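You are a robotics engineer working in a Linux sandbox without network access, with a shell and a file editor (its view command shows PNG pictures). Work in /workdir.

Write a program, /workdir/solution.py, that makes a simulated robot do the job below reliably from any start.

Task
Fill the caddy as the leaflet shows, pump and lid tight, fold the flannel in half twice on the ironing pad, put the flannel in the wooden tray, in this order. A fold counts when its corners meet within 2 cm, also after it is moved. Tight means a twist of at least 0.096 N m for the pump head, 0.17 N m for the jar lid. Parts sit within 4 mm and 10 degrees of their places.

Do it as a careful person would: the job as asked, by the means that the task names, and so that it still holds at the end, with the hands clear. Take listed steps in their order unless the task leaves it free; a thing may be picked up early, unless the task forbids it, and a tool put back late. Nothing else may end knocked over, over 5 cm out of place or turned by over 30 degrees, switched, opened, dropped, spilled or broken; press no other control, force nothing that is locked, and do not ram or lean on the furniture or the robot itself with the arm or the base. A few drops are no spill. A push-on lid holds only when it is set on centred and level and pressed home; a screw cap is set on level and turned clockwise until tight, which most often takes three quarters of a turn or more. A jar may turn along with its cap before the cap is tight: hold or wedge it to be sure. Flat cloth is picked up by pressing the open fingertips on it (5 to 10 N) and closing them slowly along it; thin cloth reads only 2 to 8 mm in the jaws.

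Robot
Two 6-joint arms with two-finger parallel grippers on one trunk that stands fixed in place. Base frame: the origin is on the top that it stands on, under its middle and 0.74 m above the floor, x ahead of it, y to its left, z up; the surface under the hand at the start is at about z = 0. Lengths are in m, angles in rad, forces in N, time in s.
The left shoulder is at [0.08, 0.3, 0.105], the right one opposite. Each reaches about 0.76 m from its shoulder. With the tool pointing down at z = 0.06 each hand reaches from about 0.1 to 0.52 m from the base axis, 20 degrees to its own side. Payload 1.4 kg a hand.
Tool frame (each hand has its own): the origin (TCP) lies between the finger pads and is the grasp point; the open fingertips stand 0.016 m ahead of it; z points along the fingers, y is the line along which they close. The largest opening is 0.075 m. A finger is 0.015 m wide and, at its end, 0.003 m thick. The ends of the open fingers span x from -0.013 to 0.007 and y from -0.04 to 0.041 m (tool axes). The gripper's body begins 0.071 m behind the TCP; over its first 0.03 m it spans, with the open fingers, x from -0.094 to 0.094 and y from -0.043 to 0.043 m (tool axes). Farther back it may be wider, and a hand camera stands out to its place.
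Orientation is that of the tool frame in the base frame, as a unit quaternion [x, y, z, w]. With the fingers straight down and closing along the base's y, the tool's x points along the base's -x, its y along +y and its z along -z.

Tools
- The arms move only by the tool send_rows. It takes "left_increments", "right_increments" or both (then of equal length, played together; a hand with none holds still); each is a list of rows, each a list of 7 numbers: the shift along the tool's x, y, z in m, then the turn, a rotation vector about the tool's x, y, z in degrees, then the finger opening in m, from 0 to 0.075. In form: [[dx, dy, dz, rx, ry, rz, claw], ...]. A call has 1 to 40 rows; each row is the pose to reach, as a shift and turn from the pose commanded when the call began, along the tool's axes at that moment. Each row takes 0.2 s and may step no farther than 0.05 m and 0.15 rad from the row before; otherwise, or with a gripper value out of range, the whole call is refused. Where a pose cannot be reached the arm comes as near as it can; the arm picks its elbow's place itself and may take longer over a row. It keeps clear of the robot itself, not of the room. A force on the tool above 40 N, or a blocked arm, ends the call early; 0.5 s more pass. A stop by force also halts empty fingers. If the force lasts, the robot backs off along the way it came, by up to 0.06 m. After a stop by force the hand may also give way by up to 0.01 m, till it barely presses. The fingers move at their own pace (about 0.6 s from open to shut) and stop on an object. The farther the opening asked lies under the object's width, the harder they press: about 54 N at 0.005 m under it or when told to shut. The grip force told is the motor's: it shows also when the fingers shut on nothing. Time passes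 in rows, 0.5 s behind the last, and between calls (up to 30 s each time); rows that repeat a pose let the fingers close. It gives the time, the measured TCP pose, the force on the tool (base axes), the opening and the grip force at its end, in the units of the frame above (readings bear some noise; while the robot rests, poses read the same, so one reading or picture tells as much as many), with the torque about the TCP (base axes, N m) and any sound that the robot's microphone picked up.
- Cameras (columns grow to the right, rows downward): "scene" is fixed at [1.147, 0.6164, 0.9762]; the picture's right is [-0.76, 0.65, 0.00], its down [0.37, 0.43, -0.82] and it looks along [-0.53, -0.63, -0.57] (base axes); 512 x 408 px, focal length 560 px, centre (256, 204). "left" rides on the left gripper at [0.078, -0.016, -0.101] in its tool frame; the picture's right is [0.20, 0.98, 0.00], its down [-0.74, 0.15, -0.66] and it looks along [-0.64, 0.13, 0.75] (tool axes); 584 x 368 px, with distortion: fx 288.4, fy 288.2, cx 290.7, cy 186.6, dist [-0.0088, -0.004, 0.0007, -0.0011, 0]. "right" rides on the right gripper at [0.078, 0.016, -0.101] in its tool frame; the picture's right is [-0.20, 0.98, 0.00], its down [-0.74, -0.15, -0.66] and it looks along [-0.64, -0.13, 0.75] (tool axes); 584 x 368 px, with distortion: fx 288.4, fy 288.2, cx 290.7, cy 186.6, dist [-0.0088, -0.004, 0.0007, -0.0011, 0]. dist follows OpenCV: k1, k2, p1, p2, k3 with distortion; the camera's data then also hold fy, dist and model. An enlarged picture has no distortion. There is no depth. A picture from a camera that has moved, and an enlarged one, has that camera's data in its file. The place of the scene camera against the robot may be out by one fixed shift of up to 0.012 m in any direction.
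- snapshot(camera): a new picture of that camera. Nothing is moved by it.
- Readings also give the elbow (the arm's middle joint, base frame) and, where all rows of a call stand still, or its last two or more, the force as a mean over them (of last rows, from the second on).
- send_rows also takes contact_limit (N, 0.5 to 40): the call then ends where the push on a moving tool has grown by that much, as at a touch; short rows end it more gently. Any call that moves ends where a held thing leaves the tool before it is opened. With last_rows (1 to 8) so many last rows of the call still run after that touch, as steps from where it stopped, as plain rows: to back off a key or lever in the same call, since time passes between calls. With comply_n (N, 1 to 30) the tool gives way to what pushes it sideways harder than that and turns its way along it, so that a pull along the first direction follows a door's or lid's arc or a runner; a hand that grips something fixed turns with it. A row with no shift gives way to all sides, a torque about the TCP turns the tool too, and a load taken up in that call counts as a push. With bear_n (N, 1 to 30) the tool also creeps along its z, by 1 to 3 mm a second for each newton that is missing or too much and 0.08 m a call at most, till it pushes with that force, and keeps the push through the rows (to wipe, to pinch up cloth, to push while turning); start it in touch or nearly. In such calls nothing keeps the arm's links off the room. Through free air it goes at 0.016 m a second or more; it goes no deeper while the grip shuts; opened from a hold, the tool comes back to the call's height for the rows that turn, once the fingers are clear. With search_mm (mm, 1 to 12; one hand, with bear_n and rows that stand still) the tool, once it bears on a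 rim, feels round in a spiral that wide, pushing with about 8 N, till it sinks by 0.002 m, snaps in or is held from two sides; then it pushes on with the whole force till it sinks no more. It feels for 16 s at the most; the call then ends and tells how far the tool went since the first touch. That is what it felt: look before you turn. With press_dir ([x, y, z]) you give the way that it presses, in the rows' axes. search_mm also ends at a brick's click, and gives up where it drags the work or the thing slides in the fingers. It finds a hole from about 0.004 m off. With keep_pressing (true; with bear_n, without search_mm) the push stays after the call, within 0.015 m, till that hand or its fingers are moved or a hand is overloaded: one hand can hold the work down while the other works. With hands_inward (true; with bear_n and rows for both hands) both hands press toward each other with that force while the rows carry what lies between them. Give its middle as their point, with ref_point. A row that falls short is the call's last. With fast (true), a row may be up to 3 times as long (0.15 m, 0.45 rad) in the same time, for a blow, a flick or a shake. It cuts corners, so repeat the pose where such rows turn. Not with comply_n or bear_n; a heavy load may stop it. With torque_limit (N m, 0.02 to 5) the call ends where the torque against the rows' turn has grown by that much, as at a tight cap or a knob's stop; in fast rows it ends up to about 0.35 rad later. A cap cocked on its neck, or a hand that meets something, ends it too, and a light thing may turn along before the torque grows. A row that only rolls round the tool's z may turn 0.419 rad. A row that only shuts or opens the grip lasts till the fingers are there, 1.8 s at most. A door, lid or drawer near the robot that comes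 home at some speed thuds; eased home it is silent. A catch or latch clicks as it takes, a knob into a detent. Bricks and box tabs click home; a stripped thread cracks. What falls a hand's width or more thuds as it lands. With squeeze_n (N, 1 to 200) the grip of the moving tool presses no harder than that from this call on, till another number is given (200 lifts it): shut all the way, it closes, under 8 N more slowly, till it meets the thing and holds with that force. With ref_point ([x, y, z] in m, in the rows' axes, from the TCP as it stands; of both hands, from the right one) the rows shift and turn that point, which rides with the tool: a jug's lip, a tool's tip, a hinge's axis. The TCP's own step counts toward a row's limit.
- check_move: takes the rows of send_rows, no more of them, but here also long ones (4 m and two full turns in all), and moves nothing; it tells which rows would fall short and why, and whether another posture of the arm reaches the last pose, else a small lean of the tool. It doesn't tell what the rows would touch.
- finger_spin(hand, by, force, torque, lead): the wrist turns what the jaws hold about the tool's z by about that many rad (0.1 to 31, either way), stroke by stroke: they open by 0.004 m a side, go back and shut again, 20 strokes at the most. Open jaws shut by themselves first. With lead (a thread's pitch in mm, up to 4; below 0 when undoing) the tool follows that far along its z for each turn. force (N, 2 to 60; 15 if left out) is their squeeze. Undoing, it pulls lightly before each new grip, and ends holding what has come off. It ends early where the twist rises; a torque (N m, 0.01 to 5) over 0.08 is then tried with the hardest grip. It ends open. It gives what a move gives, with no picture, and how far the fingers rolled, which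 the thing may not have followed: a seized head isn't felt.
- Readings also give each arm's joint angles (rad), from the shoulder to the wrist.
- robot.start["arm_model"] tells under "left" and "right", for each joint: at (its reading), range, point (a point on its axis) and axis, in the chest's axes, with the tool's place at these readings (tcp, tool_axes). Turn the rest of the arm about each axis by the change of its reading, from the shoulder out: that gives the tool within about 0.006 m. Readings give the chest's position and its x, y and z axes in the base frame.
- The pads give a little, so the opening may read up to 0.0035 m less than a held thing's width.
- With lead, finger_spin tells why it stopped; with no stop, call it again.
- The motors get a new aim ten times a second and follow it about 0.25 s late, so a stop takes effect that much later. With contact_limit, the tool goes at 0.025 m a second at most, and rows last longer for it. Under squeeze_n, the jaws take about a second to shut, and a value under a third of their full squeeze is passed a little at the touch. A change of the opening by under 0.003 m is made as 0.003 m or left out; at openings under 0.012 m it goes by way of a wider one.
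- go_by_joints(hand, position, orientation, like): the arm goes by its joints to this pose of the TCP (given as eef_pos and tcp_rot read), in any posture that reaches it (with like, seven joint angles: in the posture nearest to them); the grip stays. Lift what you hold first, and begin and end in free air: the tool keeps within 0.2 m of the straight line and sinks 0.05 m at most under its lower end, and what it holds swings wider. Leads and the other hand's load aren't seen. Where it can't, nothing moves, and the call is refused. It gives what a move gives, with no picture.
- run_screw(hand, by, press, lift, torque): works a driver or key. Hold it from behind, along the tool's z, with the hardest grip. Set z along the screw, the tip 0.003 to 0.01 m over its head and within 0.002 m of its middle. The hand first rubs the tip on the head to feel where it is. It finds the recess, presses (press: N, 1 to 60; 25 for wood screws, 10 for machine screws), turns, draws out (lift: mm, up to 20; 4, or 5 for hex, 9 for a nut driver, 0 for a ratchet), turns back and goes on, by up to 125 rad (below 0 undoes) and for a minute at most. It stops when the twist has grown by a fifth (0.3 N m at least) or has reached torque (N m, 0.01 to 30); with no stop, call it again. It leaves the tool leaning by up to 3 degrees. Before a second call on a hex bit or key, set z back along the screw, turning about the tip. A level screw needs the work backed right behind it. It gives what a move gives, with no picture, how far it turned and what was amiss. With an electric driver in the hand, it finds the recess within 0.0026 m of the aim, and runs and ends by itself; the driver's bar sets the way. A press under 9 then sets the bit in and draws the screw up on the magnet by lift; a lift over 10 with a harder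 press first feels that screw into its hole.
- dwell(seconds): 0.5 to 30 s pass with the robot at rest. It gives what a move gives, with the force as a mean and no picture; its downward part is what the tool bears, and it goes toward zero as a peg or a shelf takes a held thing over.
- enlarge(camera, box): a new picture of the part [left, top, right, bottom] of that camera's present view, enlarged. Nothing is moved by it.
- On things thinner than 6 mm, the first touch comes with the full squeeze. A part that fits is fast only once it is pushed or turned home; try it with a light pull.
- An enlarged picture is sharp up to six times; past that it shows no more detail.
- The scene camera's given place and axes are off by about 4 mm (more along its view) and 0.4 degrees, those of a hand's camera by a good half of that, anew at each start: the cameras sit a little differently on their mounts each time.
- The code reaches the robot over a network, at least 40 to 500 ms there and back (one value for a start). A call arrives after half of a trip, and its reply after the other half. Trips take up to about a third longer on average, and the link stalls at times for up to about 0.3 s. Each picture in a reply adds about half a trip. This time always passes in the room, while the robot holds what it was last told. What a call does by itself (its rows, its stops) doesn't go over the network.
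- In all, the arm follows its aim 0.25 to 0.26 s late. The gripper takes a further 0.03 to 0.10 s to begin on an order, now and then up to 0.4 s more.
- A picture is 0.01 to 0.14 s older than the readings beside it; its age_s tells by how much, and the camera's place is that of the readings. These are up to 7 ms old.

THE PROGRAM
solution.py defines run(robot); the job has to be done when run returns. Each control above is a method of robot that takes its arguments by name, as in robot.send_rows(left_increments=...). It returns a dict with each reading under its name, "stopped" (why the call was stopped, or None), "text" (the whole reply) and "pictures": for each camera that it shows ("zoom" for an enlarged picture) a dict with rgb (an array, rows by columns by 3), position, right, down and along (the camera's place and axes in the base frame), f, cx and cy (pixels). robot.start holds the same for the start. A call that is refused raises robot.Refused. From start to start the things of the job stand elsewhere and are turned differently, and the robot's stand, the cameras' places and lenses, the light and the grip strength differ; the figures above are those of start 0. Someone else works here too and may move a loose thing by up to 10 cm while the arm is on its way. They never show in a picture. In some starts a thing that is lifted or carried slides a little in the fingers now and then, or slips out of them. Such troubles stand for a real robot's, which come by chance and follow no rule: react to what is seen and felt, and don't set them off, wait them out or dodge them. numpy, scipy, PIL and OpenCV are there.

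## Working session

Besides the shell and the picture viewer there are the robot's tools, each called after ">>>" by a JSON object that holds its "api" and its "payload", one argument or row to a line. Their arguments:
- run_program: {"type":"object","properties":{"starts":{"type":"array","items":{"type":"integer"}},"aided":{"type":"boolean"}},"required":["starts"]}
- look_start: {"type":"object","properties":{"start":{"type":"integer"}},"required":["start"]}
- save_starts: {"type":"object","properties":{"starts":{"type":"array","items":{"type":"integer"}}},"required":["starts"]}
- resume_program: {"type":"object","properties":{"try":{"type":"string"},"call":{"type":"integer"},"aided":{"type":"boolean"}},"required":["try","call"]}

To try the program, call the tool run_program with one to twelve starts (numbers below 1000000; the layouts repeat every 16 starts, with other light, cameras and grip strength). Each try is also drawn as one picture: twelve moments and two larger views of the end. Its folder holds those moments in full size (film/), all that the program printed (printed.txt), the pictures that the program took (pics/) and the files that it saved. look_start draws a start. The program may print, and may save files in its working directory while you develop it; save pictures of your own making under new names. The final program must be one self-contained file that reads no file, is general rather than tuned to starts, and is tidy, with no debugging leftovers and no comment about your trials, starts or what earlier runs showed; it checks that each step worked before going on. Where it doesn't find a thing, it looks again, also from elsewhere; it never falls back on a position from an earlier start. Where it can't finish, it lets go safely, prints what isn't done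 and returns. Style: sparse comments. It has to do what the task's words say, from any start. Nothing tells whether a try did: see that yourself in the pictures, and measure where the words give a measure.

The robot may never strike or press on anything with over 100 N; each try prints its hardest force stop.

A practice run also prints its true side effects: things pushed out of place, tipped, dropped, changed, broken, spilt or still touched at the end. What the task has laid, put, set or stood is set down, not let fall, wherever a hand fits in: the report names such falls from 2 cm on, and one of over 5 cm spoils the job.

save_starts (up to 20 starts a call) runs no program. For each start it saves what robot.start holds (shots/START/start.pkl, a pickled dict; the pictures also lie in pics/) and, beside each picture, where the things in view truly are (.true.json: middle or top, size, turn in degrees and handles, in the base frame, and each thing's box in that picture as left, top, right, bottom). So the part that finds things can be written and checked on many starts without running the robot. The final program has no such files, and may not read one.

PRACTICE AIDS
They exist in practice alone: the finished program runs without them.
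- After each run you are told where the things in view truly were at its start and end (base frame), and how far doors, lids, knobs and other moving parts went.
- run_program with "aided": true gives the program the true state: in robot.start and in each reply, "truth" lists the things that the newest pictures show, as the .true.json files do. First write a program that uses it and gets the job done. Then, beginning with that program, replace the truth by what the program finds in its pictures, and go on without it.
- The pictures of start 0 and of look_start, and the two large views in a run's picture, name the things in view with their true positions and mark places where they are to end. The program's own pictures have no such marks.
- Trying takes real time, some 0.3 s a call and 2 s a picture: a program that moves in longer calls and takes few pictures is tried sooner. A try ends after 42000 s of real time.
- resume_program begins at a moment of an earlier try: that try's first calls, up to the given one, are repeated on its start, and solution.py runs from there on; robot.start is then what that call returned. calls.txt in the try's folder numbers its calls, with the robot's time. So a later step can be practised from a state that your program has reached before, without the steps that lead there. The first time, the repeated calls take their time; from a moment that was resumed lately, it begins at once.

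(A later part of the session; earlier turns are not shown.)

```bash
cd /workdir; cat src/p3_view.py src/p4_map.py
```

```text
# ---------------------------------------------------------------- pictures

def lens_pose(picture):
    axes = np.c_[picture['right'], picture['down'], picture['along']]
    return frame(Rotation.from_matrix(axes), picture['position'])


class View:
    """One picture; its pose T is set by the map."""

    def __init__(self, picture, camera):
        self.camera, self.rgb, self.T = camera, picture['rgb'], lens_pose(picture)
        self.f = np.array([picture['f'], picture.get('fy', picture['f'])])
        self.centre = np.array([picture['cx'], picture['cy']]) - 0.5
        self.dist = np.array(picture.get('dist', np.zeros(5)), float)
        self.image = cv2.GaussianBlur(np.log(self.rgb.astype(np.float32) + 40), (0, 0), 0.7)
        self.size = np.array(self.rgb.shape[1::-1])
        self.mask = self.covered = np.zeros(self.rgb.shape[:2], bool)
        self.ridges, self.tint = {}, np.zeros(3)

    @cached_property
    def purple(self):
        return np.minimum(self.image[..., 0], self.image[..., 2]) - self.image[..., 1]

    @cached_property
    def cloth(self):
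        """The pixels on and next to the flannel."""
        patch = cv2.morphologyEx((self.purple > 0.07).astype(np.uint8), cv2.MORPH_OPEN, np.ones((3, 3)))
        return cv2.dilate(patch, np.ones((7, 7))) > 0

    def pixels(self, P):
        """Pixels of points in the camera's own frame."""
        x = P[..., :2] / np.maximum(P[..., 2:], 1e-3)
        if self.dist.any():
            k1, k2, p1, p2 = self.dist[:4]
            u, v = x[..., :1], x[..., 1:]
            r = np.minimum(u * u + v * v, 3)
            skew = np.concatenate([2 * p1 * u * v + p2 * (r + 2 * u * u), p1 * (r + 2 * v * v) + 2 * p2 * u * v], -1)
            x = x * (1 + k1 * r + k2 * r * r) + skew * (r < 3)
        return x * self.f + self.centre

    def project(self, P):
        return self.pixels(carry(inv(self.T), P))

    def shows(self, uv):
        return ((uv > 3) & (uv < self.size - 4)).all(-1) & ~self.look_up(self.mask, uv)

    def look_up(self, layer, uv):
        u, v = np.moveaxis(np.clip(np.round(uv), 0, self.size - 1).astype(int), -1, 0)
        return layer[v, u]

    def cover(self, pieces, margin):
        """The pixels that convex pieces, grown by a margin, take up."""
        covered = np.zeros(self.mask.shape, np.uint8)
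        for corners in pieces:
            P = carry(inv(self.T), corners)
            if P[:, 2].min() > 0.02:
                hull = cv2.convexHull(np.round(self.pixels(P)).astype(np.int32))
                cv2.fillConvexPoly(covered, hull, 1)
                cv2.polylines(covered, [hull], True, 1, max(1, int(3 + 2 * margin * self.f[0] / P[:, 2].max())))
        return covered > 0

    def find_edges(self, uv, normal, span):
        """Offset along each normal to the likeliest edge within span pixels, and its strength."""
        offsets = np.arange(-2 * span - 2, 2 * span + 3) / 2
        across = uv[:, None] + normal[:, None] * offsets[:, None]
        along = normal[:, None, ::-1] * [1.2, -1.2]
        profile = sum(cv2.remap(self.image, (across + k * along).astype(np.float32), None, cv2.INTER_LINEAR,
                                borderMode=cv2.BORDER_REPLICATE) for k in (-1, 0, 1)) / 3
        slope = norm(profile[:, 2:] - profile[:, :-2], axis=-1)
        left, middle, right, offsets = slope[:, :-2], slope[:, 1:-1], slope[:, 2:], offsets[2:-2]
        merit = (middle >= left) * (middle > right) * np.sqrt(middle) * np.exp(-(offsets / span) ** 2)
        best = np.arange(len(uv)), merit.argmax(1)
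        a, b, c = left[best], middle[best], right[best]
        offset = offsets[best[1]] + np.clip(0.25 * (a - c) / np.minimum(a - 2 * b + c, -1e-6), -0.5, 0.5)
        return offset, (merit[best] > 0) * np.clip((b - 0.015) / 0.06, 0, 1)

    def ridge(self, blur):
        """Per pixel and direction: how much there is an edge near it that runs that way."""
        if blur not in self.ridges:
            gx, gy = (cv2.Sobel(self.image, -1, *order) / 8 for order in ((1, 0), (0, 1)))
            slopes = np.stack([norm(gy * np.cos(a) - gx * np.sin(a), axis=2) for a in np.arange(8) * np.pi / 8], -1)
            sharp = np.clip(slopes - np.roll(slopes, 4, -1), 0, None).astype(np.float32)
            sharp = cv2.dilate(sharp / (sharp + 0.03), np.ones((2 * blur - 1,) * 2, np.uint8))
            self.ridges[blur] = cv2.GaussianBlur(sharp, (0, 0), 0.8 * blur)
        return self.ridges[blur]

    def likeness(self, colour, uv):
        gap = self.look_up(self.image, uv) - colour - self.tint
        light = gap.mean(-1, keepdims=True)
        return np.exp(-0.5 * ((light[..., 0] / 0.35) ** 2 + (norm(gap - light, axis=-1) / 0.13) ** 2))

    def average(self, values, uv, weights):
        shown = weights * self.shows(uv)
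        return (values * shown).sum(-1) / (0.6 * shown.sum(-1) + 0.4 * weights.sum(-1) + 1e-9)

    def colour_evidence(self, shape, T):
        """Whether the shape's colour shows at each of the poses T (in the camera's frame), and not all round it."""
        uv = self.pixels(carry(T, shape.patches))
        angles = np.arange(10) * np.pi / 5
        halo = self.pixels(carry(T, shape.middle[None]) + 1.1 * shape.size * np.c_[np.cos(angles), np.sin(angles), 0 * angles])
        inside = self.average(2 * self.likeness(shape.colour, uv) - 0.6, uv, np.ones(uv.shape[:-1]))
        return inside - 0.7 * (self.shows(halo) * self.likeness(shape.colour, halo)).mean(-1)

    def edge_evidence(self, shape, T, blur, index):
        eyes = place_of(inv(T))
        P, facing = shape.outline(eyes, index), shape.facing(eyes)[:, index]
        uv = self.pixels(carry(T, P))
        run = self.pixels(carry(T, P + shape.tangents[index] * MM)) - uv
        way = np.round(np.arctan2(run[..., 1], run[..., 0]) * 8 / np.pi).astype(int) % 8
        edge = np.take_along_axis(self.look_up(self.ridge(blur), uv), way[..., None], -1)[..., 0]
        return self.average(2 * edge - 0.6, uv, facing)


def anneal(rate, guesses, step, blurs=(4, 4, 3, 3, 2, 2, 1, 1, 1)):
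    """Random search for the best guess, on ever sharper edges and in ever smaller steps."""
    for i, blur in enumerate(blurs):
        best = guesses[np.argsort(-rate(guesses, blur))[:int(8 + 90 * 0.55 ** i)]]
        guesses = np.vstack([best, step(best[np.arange(300) % len(best)], 0.7 ** i)])
    merit = rate(guesses, blurs[-1])
    return guesses[merit.argmax()], merit.max()


# ---------------------------------------------------------------- the map

ON_TABLE = spread((15, 15, 0.03), (0.02, 0.02, 6))
FAR = 0.03


def within(P, corners, margin):
    return ((P > corners.min(0) - margin) & (P < corners.max(0) + margin)).all(-1)


class Map:
    """Poses of things and cameras and the errors of the arms, with one covariance for all."""

    def __init__(self):
        self.value, self.slot, self.parent, self.arms = {}, {}, {}, {}
        self.cov = np.zeros((0, 0))
        self.things = []

    def set(self, name, value, cov, parent=None):
        if name not in self.slot:
            self.slot[name] = slice(len(self.cov), len(self.cov) + 6)
            self.cov = np.pad(self.cov, (0, 6))
        at = self.slot[name]
        self.cov[at, :] = self.cov[:, at] = 0
        self.cov[at, at] = cov
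        self.value[name], self.parent[name] = value, parent
        if name in SHAPES and name not in self.things:
            self.things.append(name)

    def forget(self, name):
        self.things = [other for other in self.things if name not in (other, self.parent[other])]

    def put(self, name, T, cov, parent=None):
        self.set(name, inv(self[parent]) @ T if parent else T, cov, parent)

    def loosen(self, name, cov):
        self.cov[self.slot[name], self.slot[name]] += cov

    def state(self):
        return dict(self.value), self.cov.copy()

    def restore(self, state):
        self.value, self.cov = dict(state[0]), state[1].copy()

    def locate(self, name):
        """The pose in the room, and how it moves with the unknowns."""
        if name is None:
            return np.eye(4), np.zeros((6, len(self.cov)))
        if name in self.arms:
            return self.arms[name].locate()
        T, J = self.locate(self.parent[name])
        T = T @ self.value[name]
        J[:, self.slot[name]] += adjoint(T)
        return T, J

    def __getitem__(self, name):
        return self.locate(name)[0]

    def doubt(self, name):
        """Covariance of a pose in its own axes."""
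        T, J = self.locate(name)
        J = adjoint(inv(T)) @ J
        return J @ self.cov @ J.T

    def distance(self, P, allow, mover=None):
        """How far the points are from the table, the things and the rest of the robot, up to FAR, plus allowances."""
        flat = P.reshape(-1, 3)
        post = np.hypot(flat[:, 0], flat[:, 1]) - np.interp(flat[:, 2], (0.03, 0.08), (0.055, 0.025))
        d = np.minimum(np.minimum(flat[:, 2], post), FAR)
        layers = {}
        for name in self.things:
            if allow.get(name, 0) < 1 and self.parent[name] not in self.arms:
                T, shape = self[name], SHAPES[name]
                corners = carry(T, shape.points)
                low, high = corners.min(0) - FAR - abs(shape.radii).max(), corners.max(0) + FAR + abs(shape.radii).max()
                layer = int(high[2] / 0.05) + 1
                if layer not in layers:
                    index = np.flatnonzero(flat[:, 2] < 0.05 * layer)
                    layers[layer] = index, flat[index, 0], flat[index, 1]
                index, x, y = layers[layer]
                near = index[(x > low[0]) & (x < high[0]) & (y > low[1]) & (y < high[1])]
                d[near] = np.minimum(d[near], shape.distance(carry(inv(T), flat[near]), name == 'tray') + allow.get(name, 0))
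        for pieces in (arm.pieces() for arm in self.arms.values() if mover not in (None, arm)):
            index = np.flatnonzero(within(flat, np.vstack(pieces), 2 * FAR))
            for piece in pieces * bool(len(index)):
                near = index[within(flat[index], piece, 2 * FAR)]
                d[near] = np.minimum(d[near], convex(piece)(flat[near]) - 12 * MM)
        return d.reshape(P.shape[:-1])

    def aim(self, view):
        """Gives the view its pose and tint; masks the arms, and the flannel once it has no known shape."""
        view.T, view.covered = self[view.camera], False
        for arm in self.arms.values():
            own = view.camera == arm.lens
            doubt = 2 * self.cov[self.slot[arm.lens]][2].max() ** 0.5 if own else 0.8 * np.trace(self.doubt(arm.name)[:3, :3]) ** 0.5
            view.covered = view.covered | view.cover(arm.pieces(own), 2 * MM + doubt)
        view.mask = view.covered | view.cloth & ('flannel' not in self.things)
        tints = [np.zeros((8, 3))]
        for name in self.things:
            uv = view.project(carry(self[name], SHAPES[name].patches))
            tints.append(view.look_up(view.image, uv[view.shows(uv)]) - SHAPES[name].colour)
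        view.tint = np.median(np.vstack(tints), 0)

    def in_sight(self, view):
        """Per thing, the edge points that nothing hides."""
        poses = {name: self[name] for name in self.things}
        eye, seen = place_of(view.T), {}
        for name, T in poses.items():
            P = carry(T, SHAPES[name].outline(place_of(inv(T) @ view.T)))
            index = np.flatnonzero(view.shows(view.project(P)))
            for other, To in poses.items():
                if len(index):
                    back = inv(To)
                    index = index[~SHAPES[other].hides(carry(back, P[index]), carry(back, eye[None])[0])]
            if len(index) >= 6:
                seen[name] = index
        return seen

    def models(self, view):
        for name, index in view.seen.items():
            yield (name, SHAPES[name], index) + self.locate(name)
        for arm in self.arms.values():
            if view.camera == arm.lens and not arm.gripping and arm.width > 0.045:
                J = arm.locate()[1]
                for T in arm.fingers(self[arm.name], arm.width):
                    yield 'fingers', FINGER_EDGES, slice(None), T, J

    def fit(self, views, delta=None):
        """Iterated Kalman update on the edges in the views; notes in each how well the things match."""
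        prior, information = dict(self.value), inv(self.cov)
        delta = np.zeros(len(self.cov)) if delta is None else delta
        for step, width in enumerate((1, 1, 0.7, 0.5, 0.3, 0.15, 0, 0, None)):
            for name, value in prior.items():
                change = delta[self.slot[name]]
                self.value[name] = value + change if value.ndim == 1 else value @ small(change)
            if width is None:
                break
            H, b = information.copy(), -information @ delta
            for view in views:
                if step in (0, 4):
                    self.aim(view)
                    view.seen = self.in_sight(view)
                view.T, lens = self.locate(view.camera)
                view.match = {}
                for name, shape, index, T, J in self.models(view):
                    P = carry(T, shape.outline(place_of(inv(T) @ view.T), index))
                    probes = np.stack([0 * P + X, 0 * P + Y, 0 * P + Z, shape.tangents[index] @ T[:3, :3].T])
                    uv = view.project(P)
                    slopes = (view.project(P + 1e-5 * probes) - uv) / 1e-5
                    normal = unit(slopes[3])[:, ::-1] * [-1, 1]
                    G = (slopes[:3] * normal).sum(-1).T
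                    A, J = np.c_[G, np.cross(P, G)], J - lens
                    unsure = np.sqrt(((A @ (J @ self.cov @ J.T)) * A).sum(1).mean())
                    span = int(2.5 + width * min(2 + 2.5 * unsure, 7))
                    offset, strength = view.find_edges(uv, normal, span)
                    noise = np.hypot(0.6, shape.rough * norm(G, axis=1))
                    weight = strength / (1 + (2.5 * offset / (noise * span)) ** 2) ** 1.5 / (2 * noise) ** 2
                    H += J.T @ ((A.T * weight) @ A) @ J
                    b += J.T @ (A.T @ (weight * offset))
                    view.match[name] = (abs(offset) < 1.5 * noise) * np.minimum(2 * strength, 1)
            delta = delta + np.linalg.solve(H, b)
        self.cov = inv(H)
        self.cov = (self.cov + self.cov.T) / 2
        for view in views:
            view.T = self[view.camera]

    def align(self, view):
        """A first guess for fit, when the camera's pose is too uncertain for it."""
        self.aim(view)
        T, J = self.locate(view.camera)
        J = adjoint(inv(T)) @ J
        cov = J @ self.cov @ J.T + spread(0.5, 0.1)
        sure = inv(cov)
        seen = {name: index[::max(2, len(index) // 60)] for name, index in self.in_sight(view).items()
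                if self.parent[name] not in self.arms and name != 'leaflet'}
        if not seen:
            return None
        P = np.vstack([carry(inv(T) @ self[name], SHAPES[name].points[index]) for name, index in seen.items()])
        flow = ((view.pixels(carry(small(1e-5 * np.eye(6)), P)) - view.pixels(P)) / 1e-5).reshape(6, -1)

        def rate(twists, blur):
            back, merit = inv(T @ small(twists)), -0.004 * (twists @ sure * twists).sum(1)
            for name, index in seen.items():
                at = back @ self[name]
                merit += len(index) / len(P) * (view.edge_evidence(SHAPES[name], at, blur, index)
                                                + 0.1 * blur * view.colour_evidence(SHAPES[name], at))
            return merit

        def step(twists, scale):
            stride = inv(4 * sure + flow @ flow.T / len(P) / (4 * scale) ** 2)
            return twists + RANDOM.multivariate_normal(np.zeros(6), stride, len(twists))

        guesses = RANDOM.multivariate_normal(np.zeros(6), 1.5 * cov, 2500)
        return self.cov @ J.T @ sure @ anneal(rate, guesses, step, (6, 5, 4, 3, 3, 2, 2, 1))[0]

    def overlap(self, name, T):
        """Whether the thing, at each of the poses, would be inside another one."""
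        P = carry(T, SHAPES[name].patches[::2] * (1, 1, 1 if name == 'flannel' else 0.3))
        inside = np.zeros(len(T), bool)
        for other in self.things:
            To, shape = self[other], SHAPES[other]
            if name not in (other, self.parent[other]) and {name, other} != {'caddy', 'leaflet'}:
                near = norm(place_of(T) - place_of(To), axis=1) < 1.5 * (shape.size + SHAPES[name].size)
                inside[near] |= (shape.distance(carry(inv(To), P[near]), False) < -MM).any(-1)
        return inside

    def search(self, name, views, guesses, scatter, index=None):
        """The pose near the guesses at which the views show the thing best, and its merit."""
        shape = SHAPES[name]
        index = slice(None, None, max(1, len(shape.points) // 100)) if index is None else index
        scatter = np.array(scatter) * ([1] * 5 + [shape.period > 0])
        quarters = shape.period > 0 and name not in ('flannel', 'leaflet')

        for view in views:
            self.aim(view)
            view.mask = view.covered | view.cloth & (name != 'flannel')
            view.mask |= view.cover([carry(self[other], SHAPES[other].outline(place_of(inv(self[other]) @ view.T)))
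                                     for other in self.things if SHAPES[other].size < 0.1
                                     and other not in (name, self.parent.get(name)) and self.parent[other] != name], -MM)

        def colour(T, cap):
            return sum(np.minimum(view.colour_evidence(shape, inv(view.T) @ T), cap) for view in views)

        def rate(T, blur):
            edges = sum(view.edge_evidence(shape, inv(view.T) @ T, blur, index) for view in views)
            return edges + colour(T, 0.12 * blur + 0.1) - 2 * (T[:, 2, 3] < MM) * self.overlap(name, T)

        def step(T, scale):
            twists = RANDOM.normal(size=(len(T), 6)) * scatter * scale * RANDOM.uniform(0.2, 1, (len(T), 1))
            twists[::7, 5] += (scale > 0.3) * quarters * RANDOM.integers(4, size=len(T[::7])) * np.pi / 2
            return T @ small(twists)

        guesses = guesses[np.argsort(-colour(guesses, 1))[:3000]]
        return anneal(rate, guesses[np.argsort(self.overlap(name, guesses), kind='stable')[:900]], step)

    def search_table(self, name, views, about, reach, swing=np.pi):
        """The same for a thing that stands on the table, within reach of a pose."""
        shape = SHAPES[name]
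        twists = RANDOM.uniform(-1, 1, (15000, 6)) * [reach, reach, 0, 0, 0, swing * (shape.period > 0)]
        step = 5 * MM + 0.1 * shape.size
        about = shift(place_of(about) * [1, 1, 0]) @ turn(Z, yaw_of(about))
        return self.search(name, views, about @ small(twists), (step, step, 0, 0, 0, step / shape.size))
```

```bash
cd /workdir; cat src/p5_arm.py
```

```text
# ---------------------------------------------------------------- the arms

FINGER_SKIN = np.vstack([skin(piece, step) for piece, step in zip(FINGER, (4, 8, 16))])
FINGER_SLACK = np.interp(FINGER_SKIN[:, 2], (-0.06, 0), (3 * MM, 0))
LINK_SKINS = [(joint, skin(piece, 28)) for joint, piece in LINKS[2:]]
TIP = np.array([-1, 0, 11]) * MM
END = np.array([-1, 0, 16]) * MM
OPEN = 0.075
MARGIN = 10 * MM
LENS_DOUBT = spread((2, 2, 3.5), 0.25)


class Arm:
    """Kinematics with the learnt errors of the readings, and moves given as true tool poses."""

    AXES = (Z, Y, Y, Y, X, Z)
    STIFFNESS = np.array([80, 80, 80, 10, 10, 10])

    def __init__(self, robot, name, world):
        self.robot, self.name, self.world, self.lens = robot, name, world, name + ' lens'
        self.claw, self.gripping, self.held, self.q = OPEN, False, None, None
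        self.measure(robot.start['arm_model'][name], np.array(robot.start['chest position']))
        side = 1 if name == 'right' else -1
        self.body = [np.array(piece) * MM for piece in hand_pieces(side)]
        self.body_skin = np.vstack([skin(piece, 14) for piece in hand_pieces(side)])
        world.arms[name] = self
        world.set(name + ' base', turn(Y, -1.2 * DEG), spread((8, 6, 5), (0.4, 0.3, 0.4)))
        world.set(name + ' offsets', np.zeros(6), np.diag((np.array([0.8, 0.8, 1.8, 2.5, 2.5, 2.8]) * DEG) ** 2))
        world.set(name + ' sag', np.array([0, 0.07, 0, 0.5, 0.08, 0]) * DEG,
                  np.diag((np.array([0.01, 0.03, 0.1, 0.2, 0.15, 0.01]) * DEG) ** 2))
        world.set(name + ' play', np.eye(4), spread(0.6, 0.12))
        self.take(robot.start)
        self.command = self.reading
        self.mount = inv(self.reading) @ lens_pose(robot.start['pictures'][name])
        world.set(self.lens, self.mount, LENS_DOUBT, name)

    def measure(self, model, chest):
        used = [0, 1, 3, 4, 5, 6]
        point, axis = np.array(model['point'])[used] + chest, np.array(model['axis'])[used]
        tool = frame(Rotation.from_matrix(np.array(model['tool_axes']).T), np.array(model['tcp']) + chest)
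        self.foot = np.r_[point[0, :2], point[1, 2]]
        self.lengths = (norm(point[1] - self.foot), norm(point[2] - point[1]), norm(point[3] - point[2]),
                        norm(np.cross(point[4] - point[3], axis[4])))
        self.wrist = carry(inv(tool), point[4:5] + axis[4] * ((point[3] - point[4]) @ axis[4]))[0] * [1, 0, 1]
        q = self.solve(tool)
        sign = np.sign([F[:3, :3] @ a @ b for F, a, b in zip(self.frames(q), self.AXES, axis)])
        reach = np.array(model['range'])[used] - np.array(model['at'])[used, None]
        self.limits = np.sort(q[:, None] + sign[:, None] * reach)
        self.limits[2, 0] = 0.12

    def frames(self, q):
        out, upper, fore, link = self.lengths
        steps = self.foot, out * X, upper * Z, fore * Z, link * Z, 0 * Z
        T, frames = np.eye(4), []
        for step, axis, angle in zip(steps, self.AXES, np.moveaxis(q, -1, 0)):
            T = T @ shift(step) @ turn(axis, angle)
            frames.append(T)
        return frames + [T @ shift(-self.wrist)]

    def solve(self, T):
        out, upper, fore, link = self.lengths
        W = place_of(T @ shift(self.wrist)) - self.foot
        bearing = np.arctan2(W[..., 1], W[..., 0])
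        R = turn(Z, -bearing) @ T
        lean = np.arctan2(R[..., 0, 2], R[..., 2, 2]) % (2 * np.pi)
        r = np.hypot(W[..., 0], W[..., 1]) - out - link * np.sin(lean)
        h = W[..., 2] - link * np.cos(lean)
        elbow = np.arccos(np.clip((r * r + h * h - upper ** 2 - fore ** 2) / (2 * upper * fore), -1, 1))
        shoulder = np.arctan2(r, h) - np.arctan2(fore * np.sin(elbow), upper + fore * np.cos(elbow))
        return np.stack([bearing, shoulder, elbow, lean - shoulder - elbow, -np.arcsin(np.clip(R[..., 1, 2], -1, 1)),
                         np.arctan2(R[..., 1, 0], R[..., 1, 1])], -1)

    @staticmethod
    def load(q):
        """Rough torque of the arm's weight at each joint."""
        a, b, c = np.moveaxis(np.cumsum(q[..., 1:4], -1), -1, 0)
        wrist = np.sin(c) * (1.1 + 0.55 * np.cos(q[..., 4]))
        elbow = wrist + 5.1 * np.sin(b)
        return np.stack([0 * a, elbow + 8.3 * np.sin(a), elbow, wrist, -0.55 * np.cos(c) * np.sin(q[..., 4]), 0 * a], -1)

    def bend(self, q):
        return self.world.value[self.name + ' offsets'] + self.world.value[self.name + ' sag'] * self.load(q)

    def true_frames(self, q):
        return [self.world.value[self.name + ' base'] @ F for F in self.frames(q + self.bend(q))]

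    def locate(self):
        value, slot = self.world.value, self.world.slot
        frames = self.true_frames(self.q)
        T = frames[-1] @ value[self.name + ' play']
        screws = np.array([adjoint(F)[:, 3:] @ axis for F, axis in zip(frames, self.AXES)]).T
        J = np.zeros((6, len(self.world.cov)))
        for part, block in (('base', adjoint(value[self.name + ' base'])), ('offsets', screws),
                            ('sag', screws * self.load(self.q)), ('play', adjoint(T))):
            J[:, slot[self.name + ' ' + part]] = block
        return T, J

    @property
    def pose(self):
        return self.locate()[0]

    @property
    def tip(self):
        return tips(self.pose)

    @property
    def halted(self):
        return self.reply['stopped'] or 'out of reach' in self.reply['text'] and 'out of reach'

    def tool(self, q):
        return self.true_frames(q)[-1] @ self.world.value[self.name + ' play']

    def joints(self, T):
        """The joint readings that put the tool truly at T, and how far they keep from their limits."""
        value = self.world.value
        true = self.solve(inv(value[self.name + ' base']) @ T @ inv(value[self.name + ' play']))
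        q = true - self.bend(true - self.bend(true))
        room = np.minimum(q - self.limits[:, 0], self.limits[:, 1] - q).min(-1)
        return q, np.minimum(room, true[..., 2] - self.limits[2, 0])

    @staticmethod
    def fingers(T, width):
        return [T @ np.diag([1, side, 1, 1]) @ shift(width / 2 * Y) for side in (1, -1)]

    def pieces(self, own=False):
        T = self.pose
        pieces = [carry(F, np.array(piece) * MM) for F in self.fingers(T, self.width) for piece in FINGER]
        if own:
            return pieces + [carry(T, self.body[0])]
        frames = self.true_frames(self.q)
        return pieces + [carry(T, piece) for piece in self.body] + [carry(frames[j], piece * MM) for j, piece in LINKS]

    def take(self, reply):
        self.reply = reply
        self.width = reply[self.name + '_gripper_width']
        self.read(frame(Rotation.from_quat(reply[self.name + '_tcp_rot']), reply[self.name + '_eef_pos']))

    def read(self, reading):
        self.reading, q = reading, self.solve(reading)
        if self.q is not None:
            moved = np.minimum(abs(q - self.q).max() / 0.3, 1)
            self.world.loosen(self.name + ' play', moved * spread(0.5, 0.1))
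        self.q = q

    def clearance(self, T, width, allow=None, load=None):
        """For each tool pose, the gap between the arm and all things; below zero where it can't reach."""
        poses = T.reshape(-1, 4, 4)
        q, room = self.joints(poses)
        gap, able = np.minimum(room, 0) - FAR, np.flatnonzero(room > 0.02)
        hand = [carry(F, FINGER_SKIN) for F in self.fingers(np.eye(4), width)] + [self.body_skin]
        slack = [FINGER_SLACK, FINGER_SLACK, np.full(len(self.body_skin), 4 * MM)]
        if load is not None:
            hand, slack = hand + [load], slack + [np.zeros(len(load))]
        slack = np.concatenate(slack + [np.full(len(points), 8 * MM) for _, points in LINK_SKINS])
        for first in range(0, len(able), 300):
            some = able[first:first + 300]
            frames = self.true_frames(q[some])
            P = [carry(poses[some], np.vstack(hand))] + [carry(frames[j], points) for j, points in LINK_SKINS]
            gap[some] = (self.world.distance(np.concatenate(P, 1), allow or {}, self) - slack).min(1)
        return gap.reshape(T.shape[:-2])

    def sweep(self, a, b, shares):
        return self.tool(a + np.outer(shares, b - a))

    def within_reach(self, path):
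        """The path with the hand swung out about its fingertips as far as the joints need it."""
        def swung(angles):
            axes = unit(np.cross(tips(path) - self.foot, Z)) * angles[..., None]
            return posed(small(np.concatenate([0 * axes, axes], -1)) @ path, tips(path))

        angles = np.arange(0, 52, 2)[:, None] * DEG + np.zeros(len(path))
        need = angles[(np.minimum(self.joints(swung(angles))[1], 0.2) - 0.02 * angles).argmax(0), 0]
        gone = np.r_[0, np.cumsum(norm(np.diff(tips(path), axis=0), axis=1))]
        return swung((need - 4 * abs(gone[:, None] - gone)).max(1))

    def postures(self, start, end):
        """Ever more and higher postures to pass through between two others."""
        def between_them(count, least):
            share = RANDOM.uniform(-0.3, 1.3, (count, 1)).clip(0, 1)
            scatter = RANDOM.uniform(least, 1, (count, 1)) * RANDOM.normal(0, (0.2, 0.15, 0.2, 0.25, 0.15, 0.5), (count, 6))
            return start + share * (end - start) + scatter

        def feet(q):
            return (self.tool(q) @ self.world.value[self.held])[..., 2, 3]

        yield np.zeros((0, 6))
        for rise in (0.01, 0.025, 0.04, 0.06, 0.09) * bool(self.held):
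            q, (low, high) = between_them(120, 0), np.sort([feet(start), feet(end)])
            heights = RANDOM.triangular(low, high + rise, high + rise, len(q))
            yield self.joints(raised(self.tool(q), heights - feet(q)))[0]
        yield np.array([start + share * (end - start) - lift * np.eye(6)[1] for share in (0, 0.5, 1) for lift in (0.1, 0.2, 0.3, 0.42)])
        for count in (60, 200, 500):
            yield between_them(count, 0.2) - np.outer(RANDOM.uniform(0.1, 0.5, count), np.eye(6)[1])

    def route(self, goal):
        """A clear way to the goal, low if a thing is held: the shortest through a random road map, checked edge by edge."""
        load = None
        if self.held:
            points = SHAPES[self.held].skin
            load = carry(self.world.value[self.held], points - 6 * MM * Z * (points[:, 2:] < 3 * MM))
        width = self.width if self.gripping else max(self.width, self.claw)
        ends = np.array([self.pose, goal])
        marks = np.array([[0, 0, 0.016], [0.09, 0, -0.11], [-0.09, 0, -0.08]])
        least = np.clip(self.clearance(ends, width, load=load), -FAR, MARGIN) - MM

        def lacks(T):
            away = norm(carry(T, marks)[:, None] - carry(ends, marks), axis=-1).max(-1)
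            need = np.minimum((least + 0.15 * away).min(1), MARGIN)
            free = self.clearance(T, width, load=load)
            return (np.where(free > -FAR, free, np.where(away.min(1) < 0.02, FAR, -1)) < need)

        def steps(a, b):
            T = carry(self.sweep(a, b, np.linspace(0, 1, 9)), marks)
            return int(norm(np.diff(T, axis=0), axis=-1).max(1).sum() / (12 * MM)) + 2

        nodes, verdicts = np.array([self.q, self.joints(goal)[0]]), {}
        for q in self.postures(*nodes):
            q = np.clip(q, self.limits[:, 0] + 0.1, self.limits[:, 1] - 0.1)
            T = self.true_frames(q)[-1]
            level = tilt_of(T @ self.world.value[self.held]) < 30 * DEG if self.held else True
            nodes = np.vstack([nodes, q[level & ~lacks(T)]])
            cost = norm((nodes[:, None] - nodes) * [2, 2, 1.5, 1, 1, 0.7], axis=-1)
            cost = (cost + 0.15 * cost ** 2 + 0.25) * (1 - np.eye(len(nodes)))
            for (a, b), clear in verdicts.items():
                cost[a, b] = cost[b, a] = cost[a, b] * clear
            for _ in range(60):
                length, before = dijkstra(cost, indices=1, return_predecessors=True)
                if np.isinf(length[0]):
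                    break
                way = [0]
                while way[-1] != 1:
                    way.append(before[way[-1]])
                for a, b in zip(way, way[1:]):
                    if (a, b) not in verdicts:
                        shares = np.linspace(0, 1, steps(nodes[a], nodes[b]) + 1)[1:-1]
                        verdicts[a, b] = not lacks(self.sweep(nodes[a], nodes[b], shares)).any()
                    if not verdicts[a, b]:
                        cost[a, b] = cost[b, a] = 0
                        break
                else:
                    return np.vstack([paced(self.sweep(nodes[a], nodes[b], np.linspace(0, 1, 300)))
                                      for a, b in zip(way, way[1:])])
        raise Trouble('the %s hand finds no clear way' % self.name)

    @property
    def lag(self):
        """How far friction holds the joints back from their aims."""
        return np.clip(self.solve(self.command) - self.q, -DEG, DEG)

    def trust(self, share):
        """Rows count from the last command, which is not told; takes it to lie that much nearer to the reading."""
        self.command = self.command @ small(share * between(self.command, self.reading))

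    def rows(self, aims):
        steps = between(self.command, self.frames(aims)[-1])
        return np.c_[steps[:, :3], steps[:, 3:] / DEG, np.full(len(steps), self.claw)].tolist()

    def moved(self, rows, reply, loaded=False):
        self.take(reply)
        self.command = self.command @ small(np.array(rows[-1][:6]) * ([1] * 3 + [DEG] * 3))
        lag = between(self.command, self.reading)
        if self.halted or not loaded and (norm(lag[:3]) > 7 * MM or norm(lag[3:]) > 2 * DEG):
            self.command = self.reading
        if self.held and (self.width < 0.02 or 'left the tool' in (reply['stopped'] or '')):
            raise Slip('the %s slipped out of the hand' % self.held)

    def send(self, rows, loaded=False, **options):
        self.moved(rows, order(self.robot, {self: rows}, **options), loaded)
        if 'bear_n' in options:
            self.command = self.reading
        return not self.halted

    def drive(self, aims, loaded=False):
        """Sends joint aims as rows, with more between them where a step is too long; tells whether all of them ran."""
        aims = np.vstack([self.solve(self.command), aims])
        counts = lengths(self.frames(aims)[-1], 0.045, 0.135).astype(int) + 1
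        aims = np.vstack([np.linspace(a, b, count + 1)[1:] for a, b, count in zip(aims, aims[1:], counts)])
        return all(self.send(self.rows(aims[i:i + 40]), loaded) for i in range(0, len(aims), 40))

    def follow(self, path, trust=0.3):
        self.trust(trust)
        return self.drive(self.joints(path)[0])

    def go(self, goal):
        for _ in range(3):
            if self.follow(self.route(goal)) or self.miss(goal) < 6 * MM:
                return
            if 'force' in self.halted:
                break
        raise Trouble('the %s hand was stopped on its way: %s' % (self.name, self.halted))

    def glide(self, goal, step=0.03, trust=0.3):
        return self.follow(paced(straight(self.pose, goal), step), trust)

    def settle(self, goal, point=TIP, within=0.5 * MM, tries=6):
        """Creeps up on a pose against the joints' friction, till a point of the tool is there."""
        for _ in range(tries):
            if self.miss(goal, point) < within and norm(between(self.pose, goal)[3:]) < DEG:
                return
            self.glide(goal, trust=0.8)

    def stroke(self, goal, way=Z):
        """Plans a short stroke down a way to a pose, in which every joint slides and so lags by the same each time."""
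        top = shift(16 * MM * way) @ goal
        tops = posed(small(RANDOM.uniform(-3, 3, (200, 6)) * np.repeat((0, DEG), 3)) @ top, tips(top))
        q, (backs, room) = self.joints(goal)[0], self.joints(tops)
        merit = ((backs - q) * np.sign(self.joints(top)[0] - q)).min(1) + np.minimum(room - 0.03, 0)
        beyond = np.outer((0.6, 1, 1, 0.6, 0.25, 0), backs[merit.argmax()] - q)
        self.drive(q + beyond, True)
        return lambda goal: self.drive(self.joints(goal)[0] + beyond + self.lag, True)

    def miss(self, goal, point=TIP):
        return norm((carry(goal, point[None]) - carry(self.pose, point[None])) * [1, 1, 0.5])

    def levers(self, q, point):
        """How a point of the tool shifts and turns with each joint."""
        frames = np.stack(self.true_frames(q)[:6], -3)
        axes = (frames[..., :3, :3] @ np.array(self.AXES)[..., None])[..., 0]
        return np.concatenate([np.cross(axes, point - place_of(frames)), axes], -1)

    def pressing(self, path, point, forces):
        """The joint aims that follow the path and press on a point with these forces, each soft joint beyond its place."""
        q = self.joints(path)[0]
        beyond = (self.levers(q, point)[..., :3] * forces[:, None]).sum(-1) / self.STIFFNESS
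        return q + beyond / np.maximum(abs(beyond).max(1, keepdims=True) / 0.34, 1)

    def bear(self, path, point, forces, lag=0):
        return self.drive(self.pressing(path, point, forces) + lag, True)

    def jaws(self, claw, squeeze=None):
        self.claw, self.gripping = float(min(claw, OPEN)), squeeze is not None
        self.send([[0] * 6 + [self.claw]] * 2, **({'squeeze_n': squeeze} if squeeze else {}))


def straight(A, B):
    return A @ small(np.outer(np.linspace(0, 1, 200), between(A, B)))


def lengths(poses, step, angle):
    """From pose to pose, how many rows of that size it takes."""
    moves = between(poses[:-1], poses[1:])
    return np.maximum(norm(moves[:, :3], axis=1) / step, norm(moves[:, 3:], axis=1) / angle)


def paced(poses, step=0.035, angle=0.115):
    """Rows out of a dense run of poses, easing in and out."""
    gone = np.r_[0, np.cumsum(lengths(poses, step, angle))]
    n = int(gone[-1]) + 1 + (gone[-1] > 0.3) + (gone[-1] > 1)
    pace = np.minimum(np.minimum(np.arange(1, n + 1), np.arange(n, 0, -1)) / 2, 1)
    index = np.searchsorted(gone, gone[-1] * np.cumsum(pace)[:-1] / pace.sum())
    return poses[np.r_[index, -1]]


def tips(T):
    return carry(T, END[None])[..., 0, :]


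def posed(T, tip):
    return shift(tip - tips(T)) @ T


def leaned(T, toward, degrees):
    return posed(turn(np.cross(toward, Z), degrees * DEG) @ T, tips(T))


def through(poses):
    """A dense path on which the fingertips go straight from pose to pose."""
    shares = np.linspace(0, 1, 31)[1:, None]
    return np.vstack([posed(A @ small(shares * between(A, B)), tips(A) + shares * (tips(B) - tips(A)))
                      for A, B in zip(poses, poses[1:])])


def move(ways, step=12 * MM, trust=0.3):
    """Moves the hands together, each through as many poses of its own; tells whether they got there."""
    joints = {arm: np.vstack([arm.q, arm.joints(arm.within_reach(through([arm.pose, *way])))[0]]) for arm, way in ways.items()}
    gone = np.r_[0, np.cumsum(np.max([lengths(arm.tool(q), step, 0.085) for arm, q in joints.items()], 0))]
    marks = np.linspace(0, gone[-1], int(gone[-1]) + 2)[1:]
    for arm in ways:
        arm.trust(trust)
    return all(play({arm: np.transpose([np.interp(marks[i:i + 40], gone, angle) for angle in q.T]) for arm, q in joints.items()})
               for i in range(0, len(marks), 40))


def play(aims):
    rows = {arm: arm.rows(aims[arm]) for arm in aims}
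    reply = order(next(iter(rows)).robot, rows)
    for arm in rows:
        arm.moved(rows[arm], reply)
    return not arm.halted


def order(robot, rows, **options):
    try:
        return robot.send_rows(**{arm.name + '_increments': rows[arm] for arm in rows}, **options)
    except robot.Refused as error:
        for arm in rows:
            arm.command = arm.reading
        raise Trouble('a move was refused: %s' % error) from None
```

```bash
cd /workdir; cat src/p6_eyes.py; cat src/p9_run.py
```

```text
# ---------------------------------------------------------------- looking

# In the leaflet's order; mm and N. A part sinks into its base by depth, the last stretch (rim) as a close fit.
# The fingertips hold it at grip over its foot. A cap's seat is where its thread begins.
Part = namedtuple('Part', 'base seat depth rim grip widths squeeze')
PARTS = {
    'bottle': Part('caddy', (0, WELLS[0], 6), 12, 12, 40, [50], 200),
    'pump': Part('bottle', (0, 0, 92), 53, 6, 4, [30.6], 200),
    'jar': Part('caddy', (0, WELLS[1], 6), 12, 12, 18, [50], 200),
    'lid': Part('jar', (0, 0, 37.5), 4.5, 4.5, 3.5, [52], 200),
    'holder': Part('caddy', (0, WELLS[2], 6), 12, 12, 17, [50], 200),
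    'dish': Part('caddy', (0, 101.7, 6), 7, 7, 10.3, [55], 200),
    'rest': Part('dish', (0, 0, 10.5), 5.5, 5.5, 9.5, [45], 200),
    'tealight': Part('holder', (0, 0, 26), 7, 7, 11.3, [38], 12),
    'soap': Part('rest', (0, 0, 16), 0, 0, 4, [42, 65], 15),
    'shade': Part('holder', (0, 0, 27), 14, 6, 26, [51], 25)}
LOOSE = ['bottle', 'lid', 'dish', 'rest', 'holder', 'tealight', 'jar', 'soap', 'block', 'shade']
SURE = 0.55


def seat_of(name):
    """The part's place in its base's frame."""
    return shift(np.array(PARTS[name].seat) * MM) @ turn(Z, 90 * DEG * (name == 'dish'))


class Eyes:
    """Takes pictures and keeps the map up to date with them."""

    def __init__(self, robot, world):
        self.robot, self.world, self.leaflet_seen = robot, world, False
        self.whole = View(robot.start['pictures']['scene'], 'scene')
        world.set('scene', self.whole.T, spread(8, 0.4))

    def zoom(self, points):
        self.whole.T = self.world['scene']
        uv = self.whole.project(np.array(points))
        half = max((np.ptp(uv, axis=0) / self.whole.size).max(), 1 / 6) * self.whole.size / 2
        half = np.minimum(half, self.whole.size / 2)
        middle = np.clip((uv.min(0) + uv.max(0)) / 2, half, self.whole.size - half)
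        reply = self.robot.enlarge(camera='scene', box=np.r_[middle - half, middle + half].tolist())
        return View(reply['pictures']['zoom'], 'scene')

    def around(self, T, reach, height=0.06):
        return self.zoom(place_of(T) + [[x, y, z] for x in (-reach, reach) for y in (-reach, reach) for z in (0, height)])

    def scene(self):
        return View(self.robot.snapshot(camera='scene')['pictures']['scene'], 'scene')

    def bench(self):
        """The caddy and the parts in front of it."""
        middle = place_of(self.world['caddy']) * [1, 1, 0]
        points = [place_of(self.world[name]) for name in LOOSE if name in self.world.things]
        if len(points) < len(LOOSE):
            points += [middle + (0.29, y, 0) for y in (-0.15, 0.15)]
        points += [middle + (0, y, 0) for y in (-0.1, 0.1)]
        return self.zoom([p + corner for p in points for corner in ((0.05, 0.05, 0), (0.05, -0.05, 0), (-0.05, 0.05, 0.06),
                                                                    (-0.05, -0.05, 0.06))])

    def hand(self, arm):
        picture = self.robot.snapshot(camera=arm.name)['pictures'][arm.name]
        arm.read(lens_pose(picture) @ inv(arm.mount))
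        return View(picture, arm.lens)

    @staticmethod
    def agreement(views, names):
        """The share of the visible edge points of these things that lie on edges, and how much of them is visible."""
        matches = [view.match[name] for view in views for name in names if name in view.match]
        count = sum(map(len, matches))
        return sum(m.sum() for m in matches) / max(count, 1), count / sum(len(SHAPES[name].points) for name in names)

    def fit(self, views):
        """Fits the map to the views; where a hand's camera isn't where it was expected, finds it first."""
        world, state = self.world, self.world.state()
        world.fit(views)
        for arm in world.arms.values():
            for view in views:
                fixed = [name for name in world.things if name not in (arm.held, 'leaflet')]
                if view.camera == arm.lens and self.agreement([view], fixed)[0] < 0.55:
                    merit = self.agreement([view], fixed)[0]
                    world.restore(state)
                    world.loosen(arm.name + ' play', spread(2, 0.7))
                    world.fit(views, world.align(view))
                    if self.agreement([view], fixed)[0] < merit + 0.05:
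                        world.restore(state)
                        world.fit(views)

    def look(self, views, touched=None):
        """Updates the map, doubting most what was just touched; returns the things that were moved on the table."""
        world, moved = self.world, []
        if touched == 'caddy':
            world.loosen(touched, spread((2, 2, 0), (0, 0, 0.7)))
        for name in world.things:
            world.loosen(name, spread(0.7, 1) if world.parent[name] in world.arms else spread((0.1, 0.1, 0), (0, 0, 0.05)))
        before = world.state()
        self.fit(views)
        for name in world.things:
            was, parent, (share, seen) = world.value[name], world.parent[name], self.agreement(views, [name])
            pressed = touched and parent in world.arms
            if parent in world.arms and seen > 0.12 and share < (0.62 if pressed else 0.9):
                guesses = self.slides(name, views, *((1.5, 15) if pressed else (9, 4)))
            elif not parent and (name != 'leaflet' or 'caddy' in moved) and self.missed(views, name):
                guesses = self.shifts(name, views)
            elif name == touched and parent and seen > 0.1 and share < 0.85:
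                guesses = self.perches(name, views)
            elif name == 'caddy' and seen > 0.1 and share < (0.8 if touched else 0.65):
                guesses = [world.search_table(name, views, world[name], 0.025, 0.12)[0]]
            else:
                continue
            for T in guesses:
                world.restore(before)
                world.set(name, T, spread(1.5, 2) if parent else spread((3, 3, 0.03), (0.02, 0.02, 4)), parent)
                trial = world.state()
                self.fit(views)
                now, shown = self.agreement(views, [name])
                if now * min(1.3 * shown / seen, 1) > max(share + (0.24 if pressed else 0.08), 0.5):
                    before, share = trial, now
            if guesses:
                world.restore(before)
                self.fit(views)
                if not parent and norm(between(was, world.value[name]) * np.repeat((1, 0.02), 3)) > 4 * MM:
                    moved.append(name)
        return moved

    def missed(self, views, name):
        """Whether the views ought to show the thing and don't."""
        bar = 0.7 if name in ('pad', 'tray') else 0.45
        limits = [(bar, 0.15) if view.camera == 'scene' else (0.3, 0.35) for view in views]
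        found = [self.agreement([view], [name]) for view in views]
        return self.agreement(views, [name])[0] < bar and any(
            share < most and seen > least for (share, seen), (most, least) in zip(found, limits))

    def shifts(self, name, views):
        """Where a thing that was moved on the table may be now."""
        world, swing = self.world, 0.5 if name in ('flannel', 'caddy', 'leaflet') else np.pi
        return [world.search_table(name, views, world[name], reach, swing)[0] for reach in (0.02, 0.12)]

    def perches(self, name, views):
        """Where a part may have stayed on its base's rim, level or leaning with one edge down in its seat."""
        world, T, rim = self.world, self.world[name], PARTS[name].rim * MM
        twists = RANDOM.normal(size=(1500, 6)) * (2 * MM, 2 * MM, 0, 3 * DEG, 3 * DEG, 2 * DEG)
        radius, ways = PARTS[name].widths[0] * MM / 2, turn(Z, RANDOM.uniform(0, 7, 1500))[:, :3, 0]
        spans = RANDOM.uniform(1.1, 2, (1500, 1)) * radius
        leans = shift((spans - radius) * ways) @ small(np.c_[0 * ways, np.cross(Z, ways) * np.arctan(rim / spans)])
        guesses = np.vstack([raised(T, RANDOM.uniform(0, rim, 1500)) @ small(twists), T @ leans @ shift(-radius * ways)])
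        T = world.search(name, views, guesses, np.repeat((0.7 * MM, DEG), 3))[0]
        return [inv(world[world.parent[name]]) @ T] * int(T[2, 3] > world[name][2, 3] + 1.5 * MM)

    def slides(self, name, views, slide, pivot):
        """Other poses in the hand that the views allow, in case the part has slid (mm) or pivoted (degrees) between the fingers."""
        world, shape = self.world, SHAPES[name]
        draws = RANDOM.normal(size=(3000, 3)) * (np.arange(3000) > 0)[:, None]
        twists = draws[:, [0, 0, 1, 0, 2, 0]] * (slide * MM, 0, slide * MM, 0, pivot * DEG, 0)
        poses = shift(TIP) @ small(twists) @ shift(-TIP) @ world.value[name]
        index = slice(None, None, max(1, len(shape.points) // 100))
        merit = sum(view.edge_evidence(shape, inv(view.T) @ world[world.parent[name]] @ poses, 1, index) for view in views)
        merit -= 0.03 * (draws[:, :2] ** 2).sum(1)
        marks, least, found = carry(poses, shape.points[index][::10]), merit[0] - 0.05, [0]
        while len(found) < 4:
            merit[norm(marks - marks[found[-1]], axis=-1).mean(1) < 3.5 * MM] = -np.inf
            if merit.max() < least:
                break
            found.append(merit.argmax())
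        return list(poses[found[1:]])

    def find(self, name, views, about, reach, swing=np.pi, sure=SURE):
        T, merit = self.world.search_table(name, views, about, reach, swing)
        if merit > sure:
            self.world.set(name, T, ON_TABLE)
        return merit > sure

    def find_nozzle(self, views):
        """The pump may have lagged behind the fingers; its chrome nozzle shows as streaks along its axis."""
        self.look(views)
        poses, merit = self.world['pump'] @ turn(Z, np.arange(-10, 34, 2) * DEG), 0
        axis = carry(poses, np.arange(11, 28)[:, None] * MM * X + 35.5 * MM * Z)
        for view in views:
            side = unit(np.cross(poses[:, :3, 0], axis[:, 8] - place_of(view.T)))
            uv = view.project(axis[:, :, None] + side[:, None, None] * np.arange(-9, 10)[:, None] * MM / 2)
            strip = cv2.remap(view.image, uv.reshape(len(poses), -1, 2).astype(np.float32), None, cv2.INTER_LINEAR)
            strip, shown = strip.reshape(*uv.shape[:-1], 3), view.shows(uv)[:, 1:-1, 1:-1, None]
            across, along = (shown * slope / (norm(slope, axis=-1, keepdims=True) + 0.1) for slope in (
                strip[:, 1:-1, 2:] - strip[:, 1:-1, :-2], (strip[:, 2:, 1:-1] - strip[:, :-2, 1:-1]) / 2))
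            merit += (norm(across.mean(1), axis=-1) - 0.7 * norm(along, axis=-1).mean(1)).mean(1)
        self.world.put('pump', poses[merit.argmax()], spread(0.5, (0.3, 0.3, 1)), 'bottle')

    def find_fingers(self, arm, view):
        """Learns from the open fingers how the hand's camera sits on its mount."""
        world = self.world
        fingers, sd = inv(world.value[arm.lens]) @ arm.fingers(np.eye(4), arm.width), np.diag(LENS_DOUBT) ** 0.5

        def rate(twists, blur):
            back = inv(small(twists))
            return sum(view.edge_evidence(FINGER_EDGES, back @ T, blur, slice(None)) for T in fingers) - 0.01 * ((twists / sd) ** 2).sum(1)

        def step(twists, scale):
            return twists + RANDOM.normal(size=twists.shape) * sd * scale / 3

        twist = anneal(rate, RANDOM.normal(size=(1500, 6)) * sd * [1.5, 1.5, 1.5, 0, 0, 0], step)[0]
        world.value[arm.lens] = world.value[arm.lens] @ small(twist)

    def find_caddy(self):
        world = self.world
        for reach in (0.25, 0.25, 0.4, 0.4, 0.6, 0.6):
            T = world.search_table('caddy', [self.whole], shift([0.25, -0.55, 0]), reach)[0]
            close = self.around(T, 0.16, 0.02)
            guesses = T @ turn(Z, np.pi * (np.arange(200) % 2)) @ small(RANDOM.normal(size=(200, 6)) * [3, 3, 0, 0, 0, 10] * MM)
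            T, merit = world.search('caddy', [close], guesses, (4 * MM, 4 * MM, 0, 0, 0, 0.02))
            if merit > 0.4:
                world.set('caddy', T, ON_TABLE)
                world.fit([self.whole, close])
                return
            self.whole = self.scene()
        raise Trouble('the caddy is not in sight')

    def find_furniture(self, *views):
        world, anywhere = self.world, shift([0.25, -0.1, 0])
        if 'flannel' not in world.things:
            self.find('flannel', views[:1], anywhere, 0.5, 0.5)
        if 'pad' not in world.things and 'flannel' in world.things:
            self.find('pad', views[:1], world['flannel'], 0.04, 0.2, 0.3)
        if 'tray' not in world.things:
            self.find('tray', views[:1], anywhere, 0.5)
        if not self.leaflet_seen:
            behind = world['caddy'] @ shift(-0.17 * X)
            self.leaflet_seen = self.find('leaflet', views, behind @ shift(-0.03 * X), 0.16, 0.4, SURE * len(views) ** 0.5)
            if not self.leaflet_seen:
                world.set('leaflet', behind, ON_TABLE)

    def find_parts(self, views):
        world = self.world
        for name in LOOSE:
            if name not in world.things:
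                self.find(name, views, shift(0.1 * X) @ world['caddy'], 0.35, sure=SURE * len(views) ** 0.5)
        if 'block' in world.things and 'pump' not in world.things:
            ahead = wrap(yaw_of(world['block']), np.pi / 2) - yaw_of(world['block'])
            world.set('pump', shift(54 * MM * Z) @ turn(Z, ahead), spread(0.7, (0.3, 0.3, 3)), 'block')

    def forget_doubtful(self, views):
        for name in LOOSE:
            if name in self.world.things and any(share < 0.42 and seen > 0.2 for share, seen in (
                    self.agreement([view], [name]) for view in views)):
                self.world.forget(name)


def run(robot):
    world = Map()
    eyes = Eyes(robot, world)
    right, left = Arm(robot, 'right', world), Arm(robot, 'left', world)
    caddy, flannel = Caddy(world, eyes, right), Flannel(world, eyes, right, left)
    undone = []

    def attempt(what, step, *args):
        try:
            step(*args)
            return True
        except Exception as error:
            undone.append(what)
            print('Not done: %s (%s).' % (what, error))
            with suppress(Exception):
                caddy.give_up()
                flannel.give_up()

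    if attempt('the whole job', caddy.survey):
        for name, part in PARTS.items():
            if 'the ' + part.base in undone:
                undone.append('the ' + name)
                print('Not done: the %s (its base is missing).' % name)
            else:
                attempt('the ' + name, caddy.install, name)
        attempt('the flannel', flannel.finish)
    attempt('clearing the hands', flannel.stand_clear)
```

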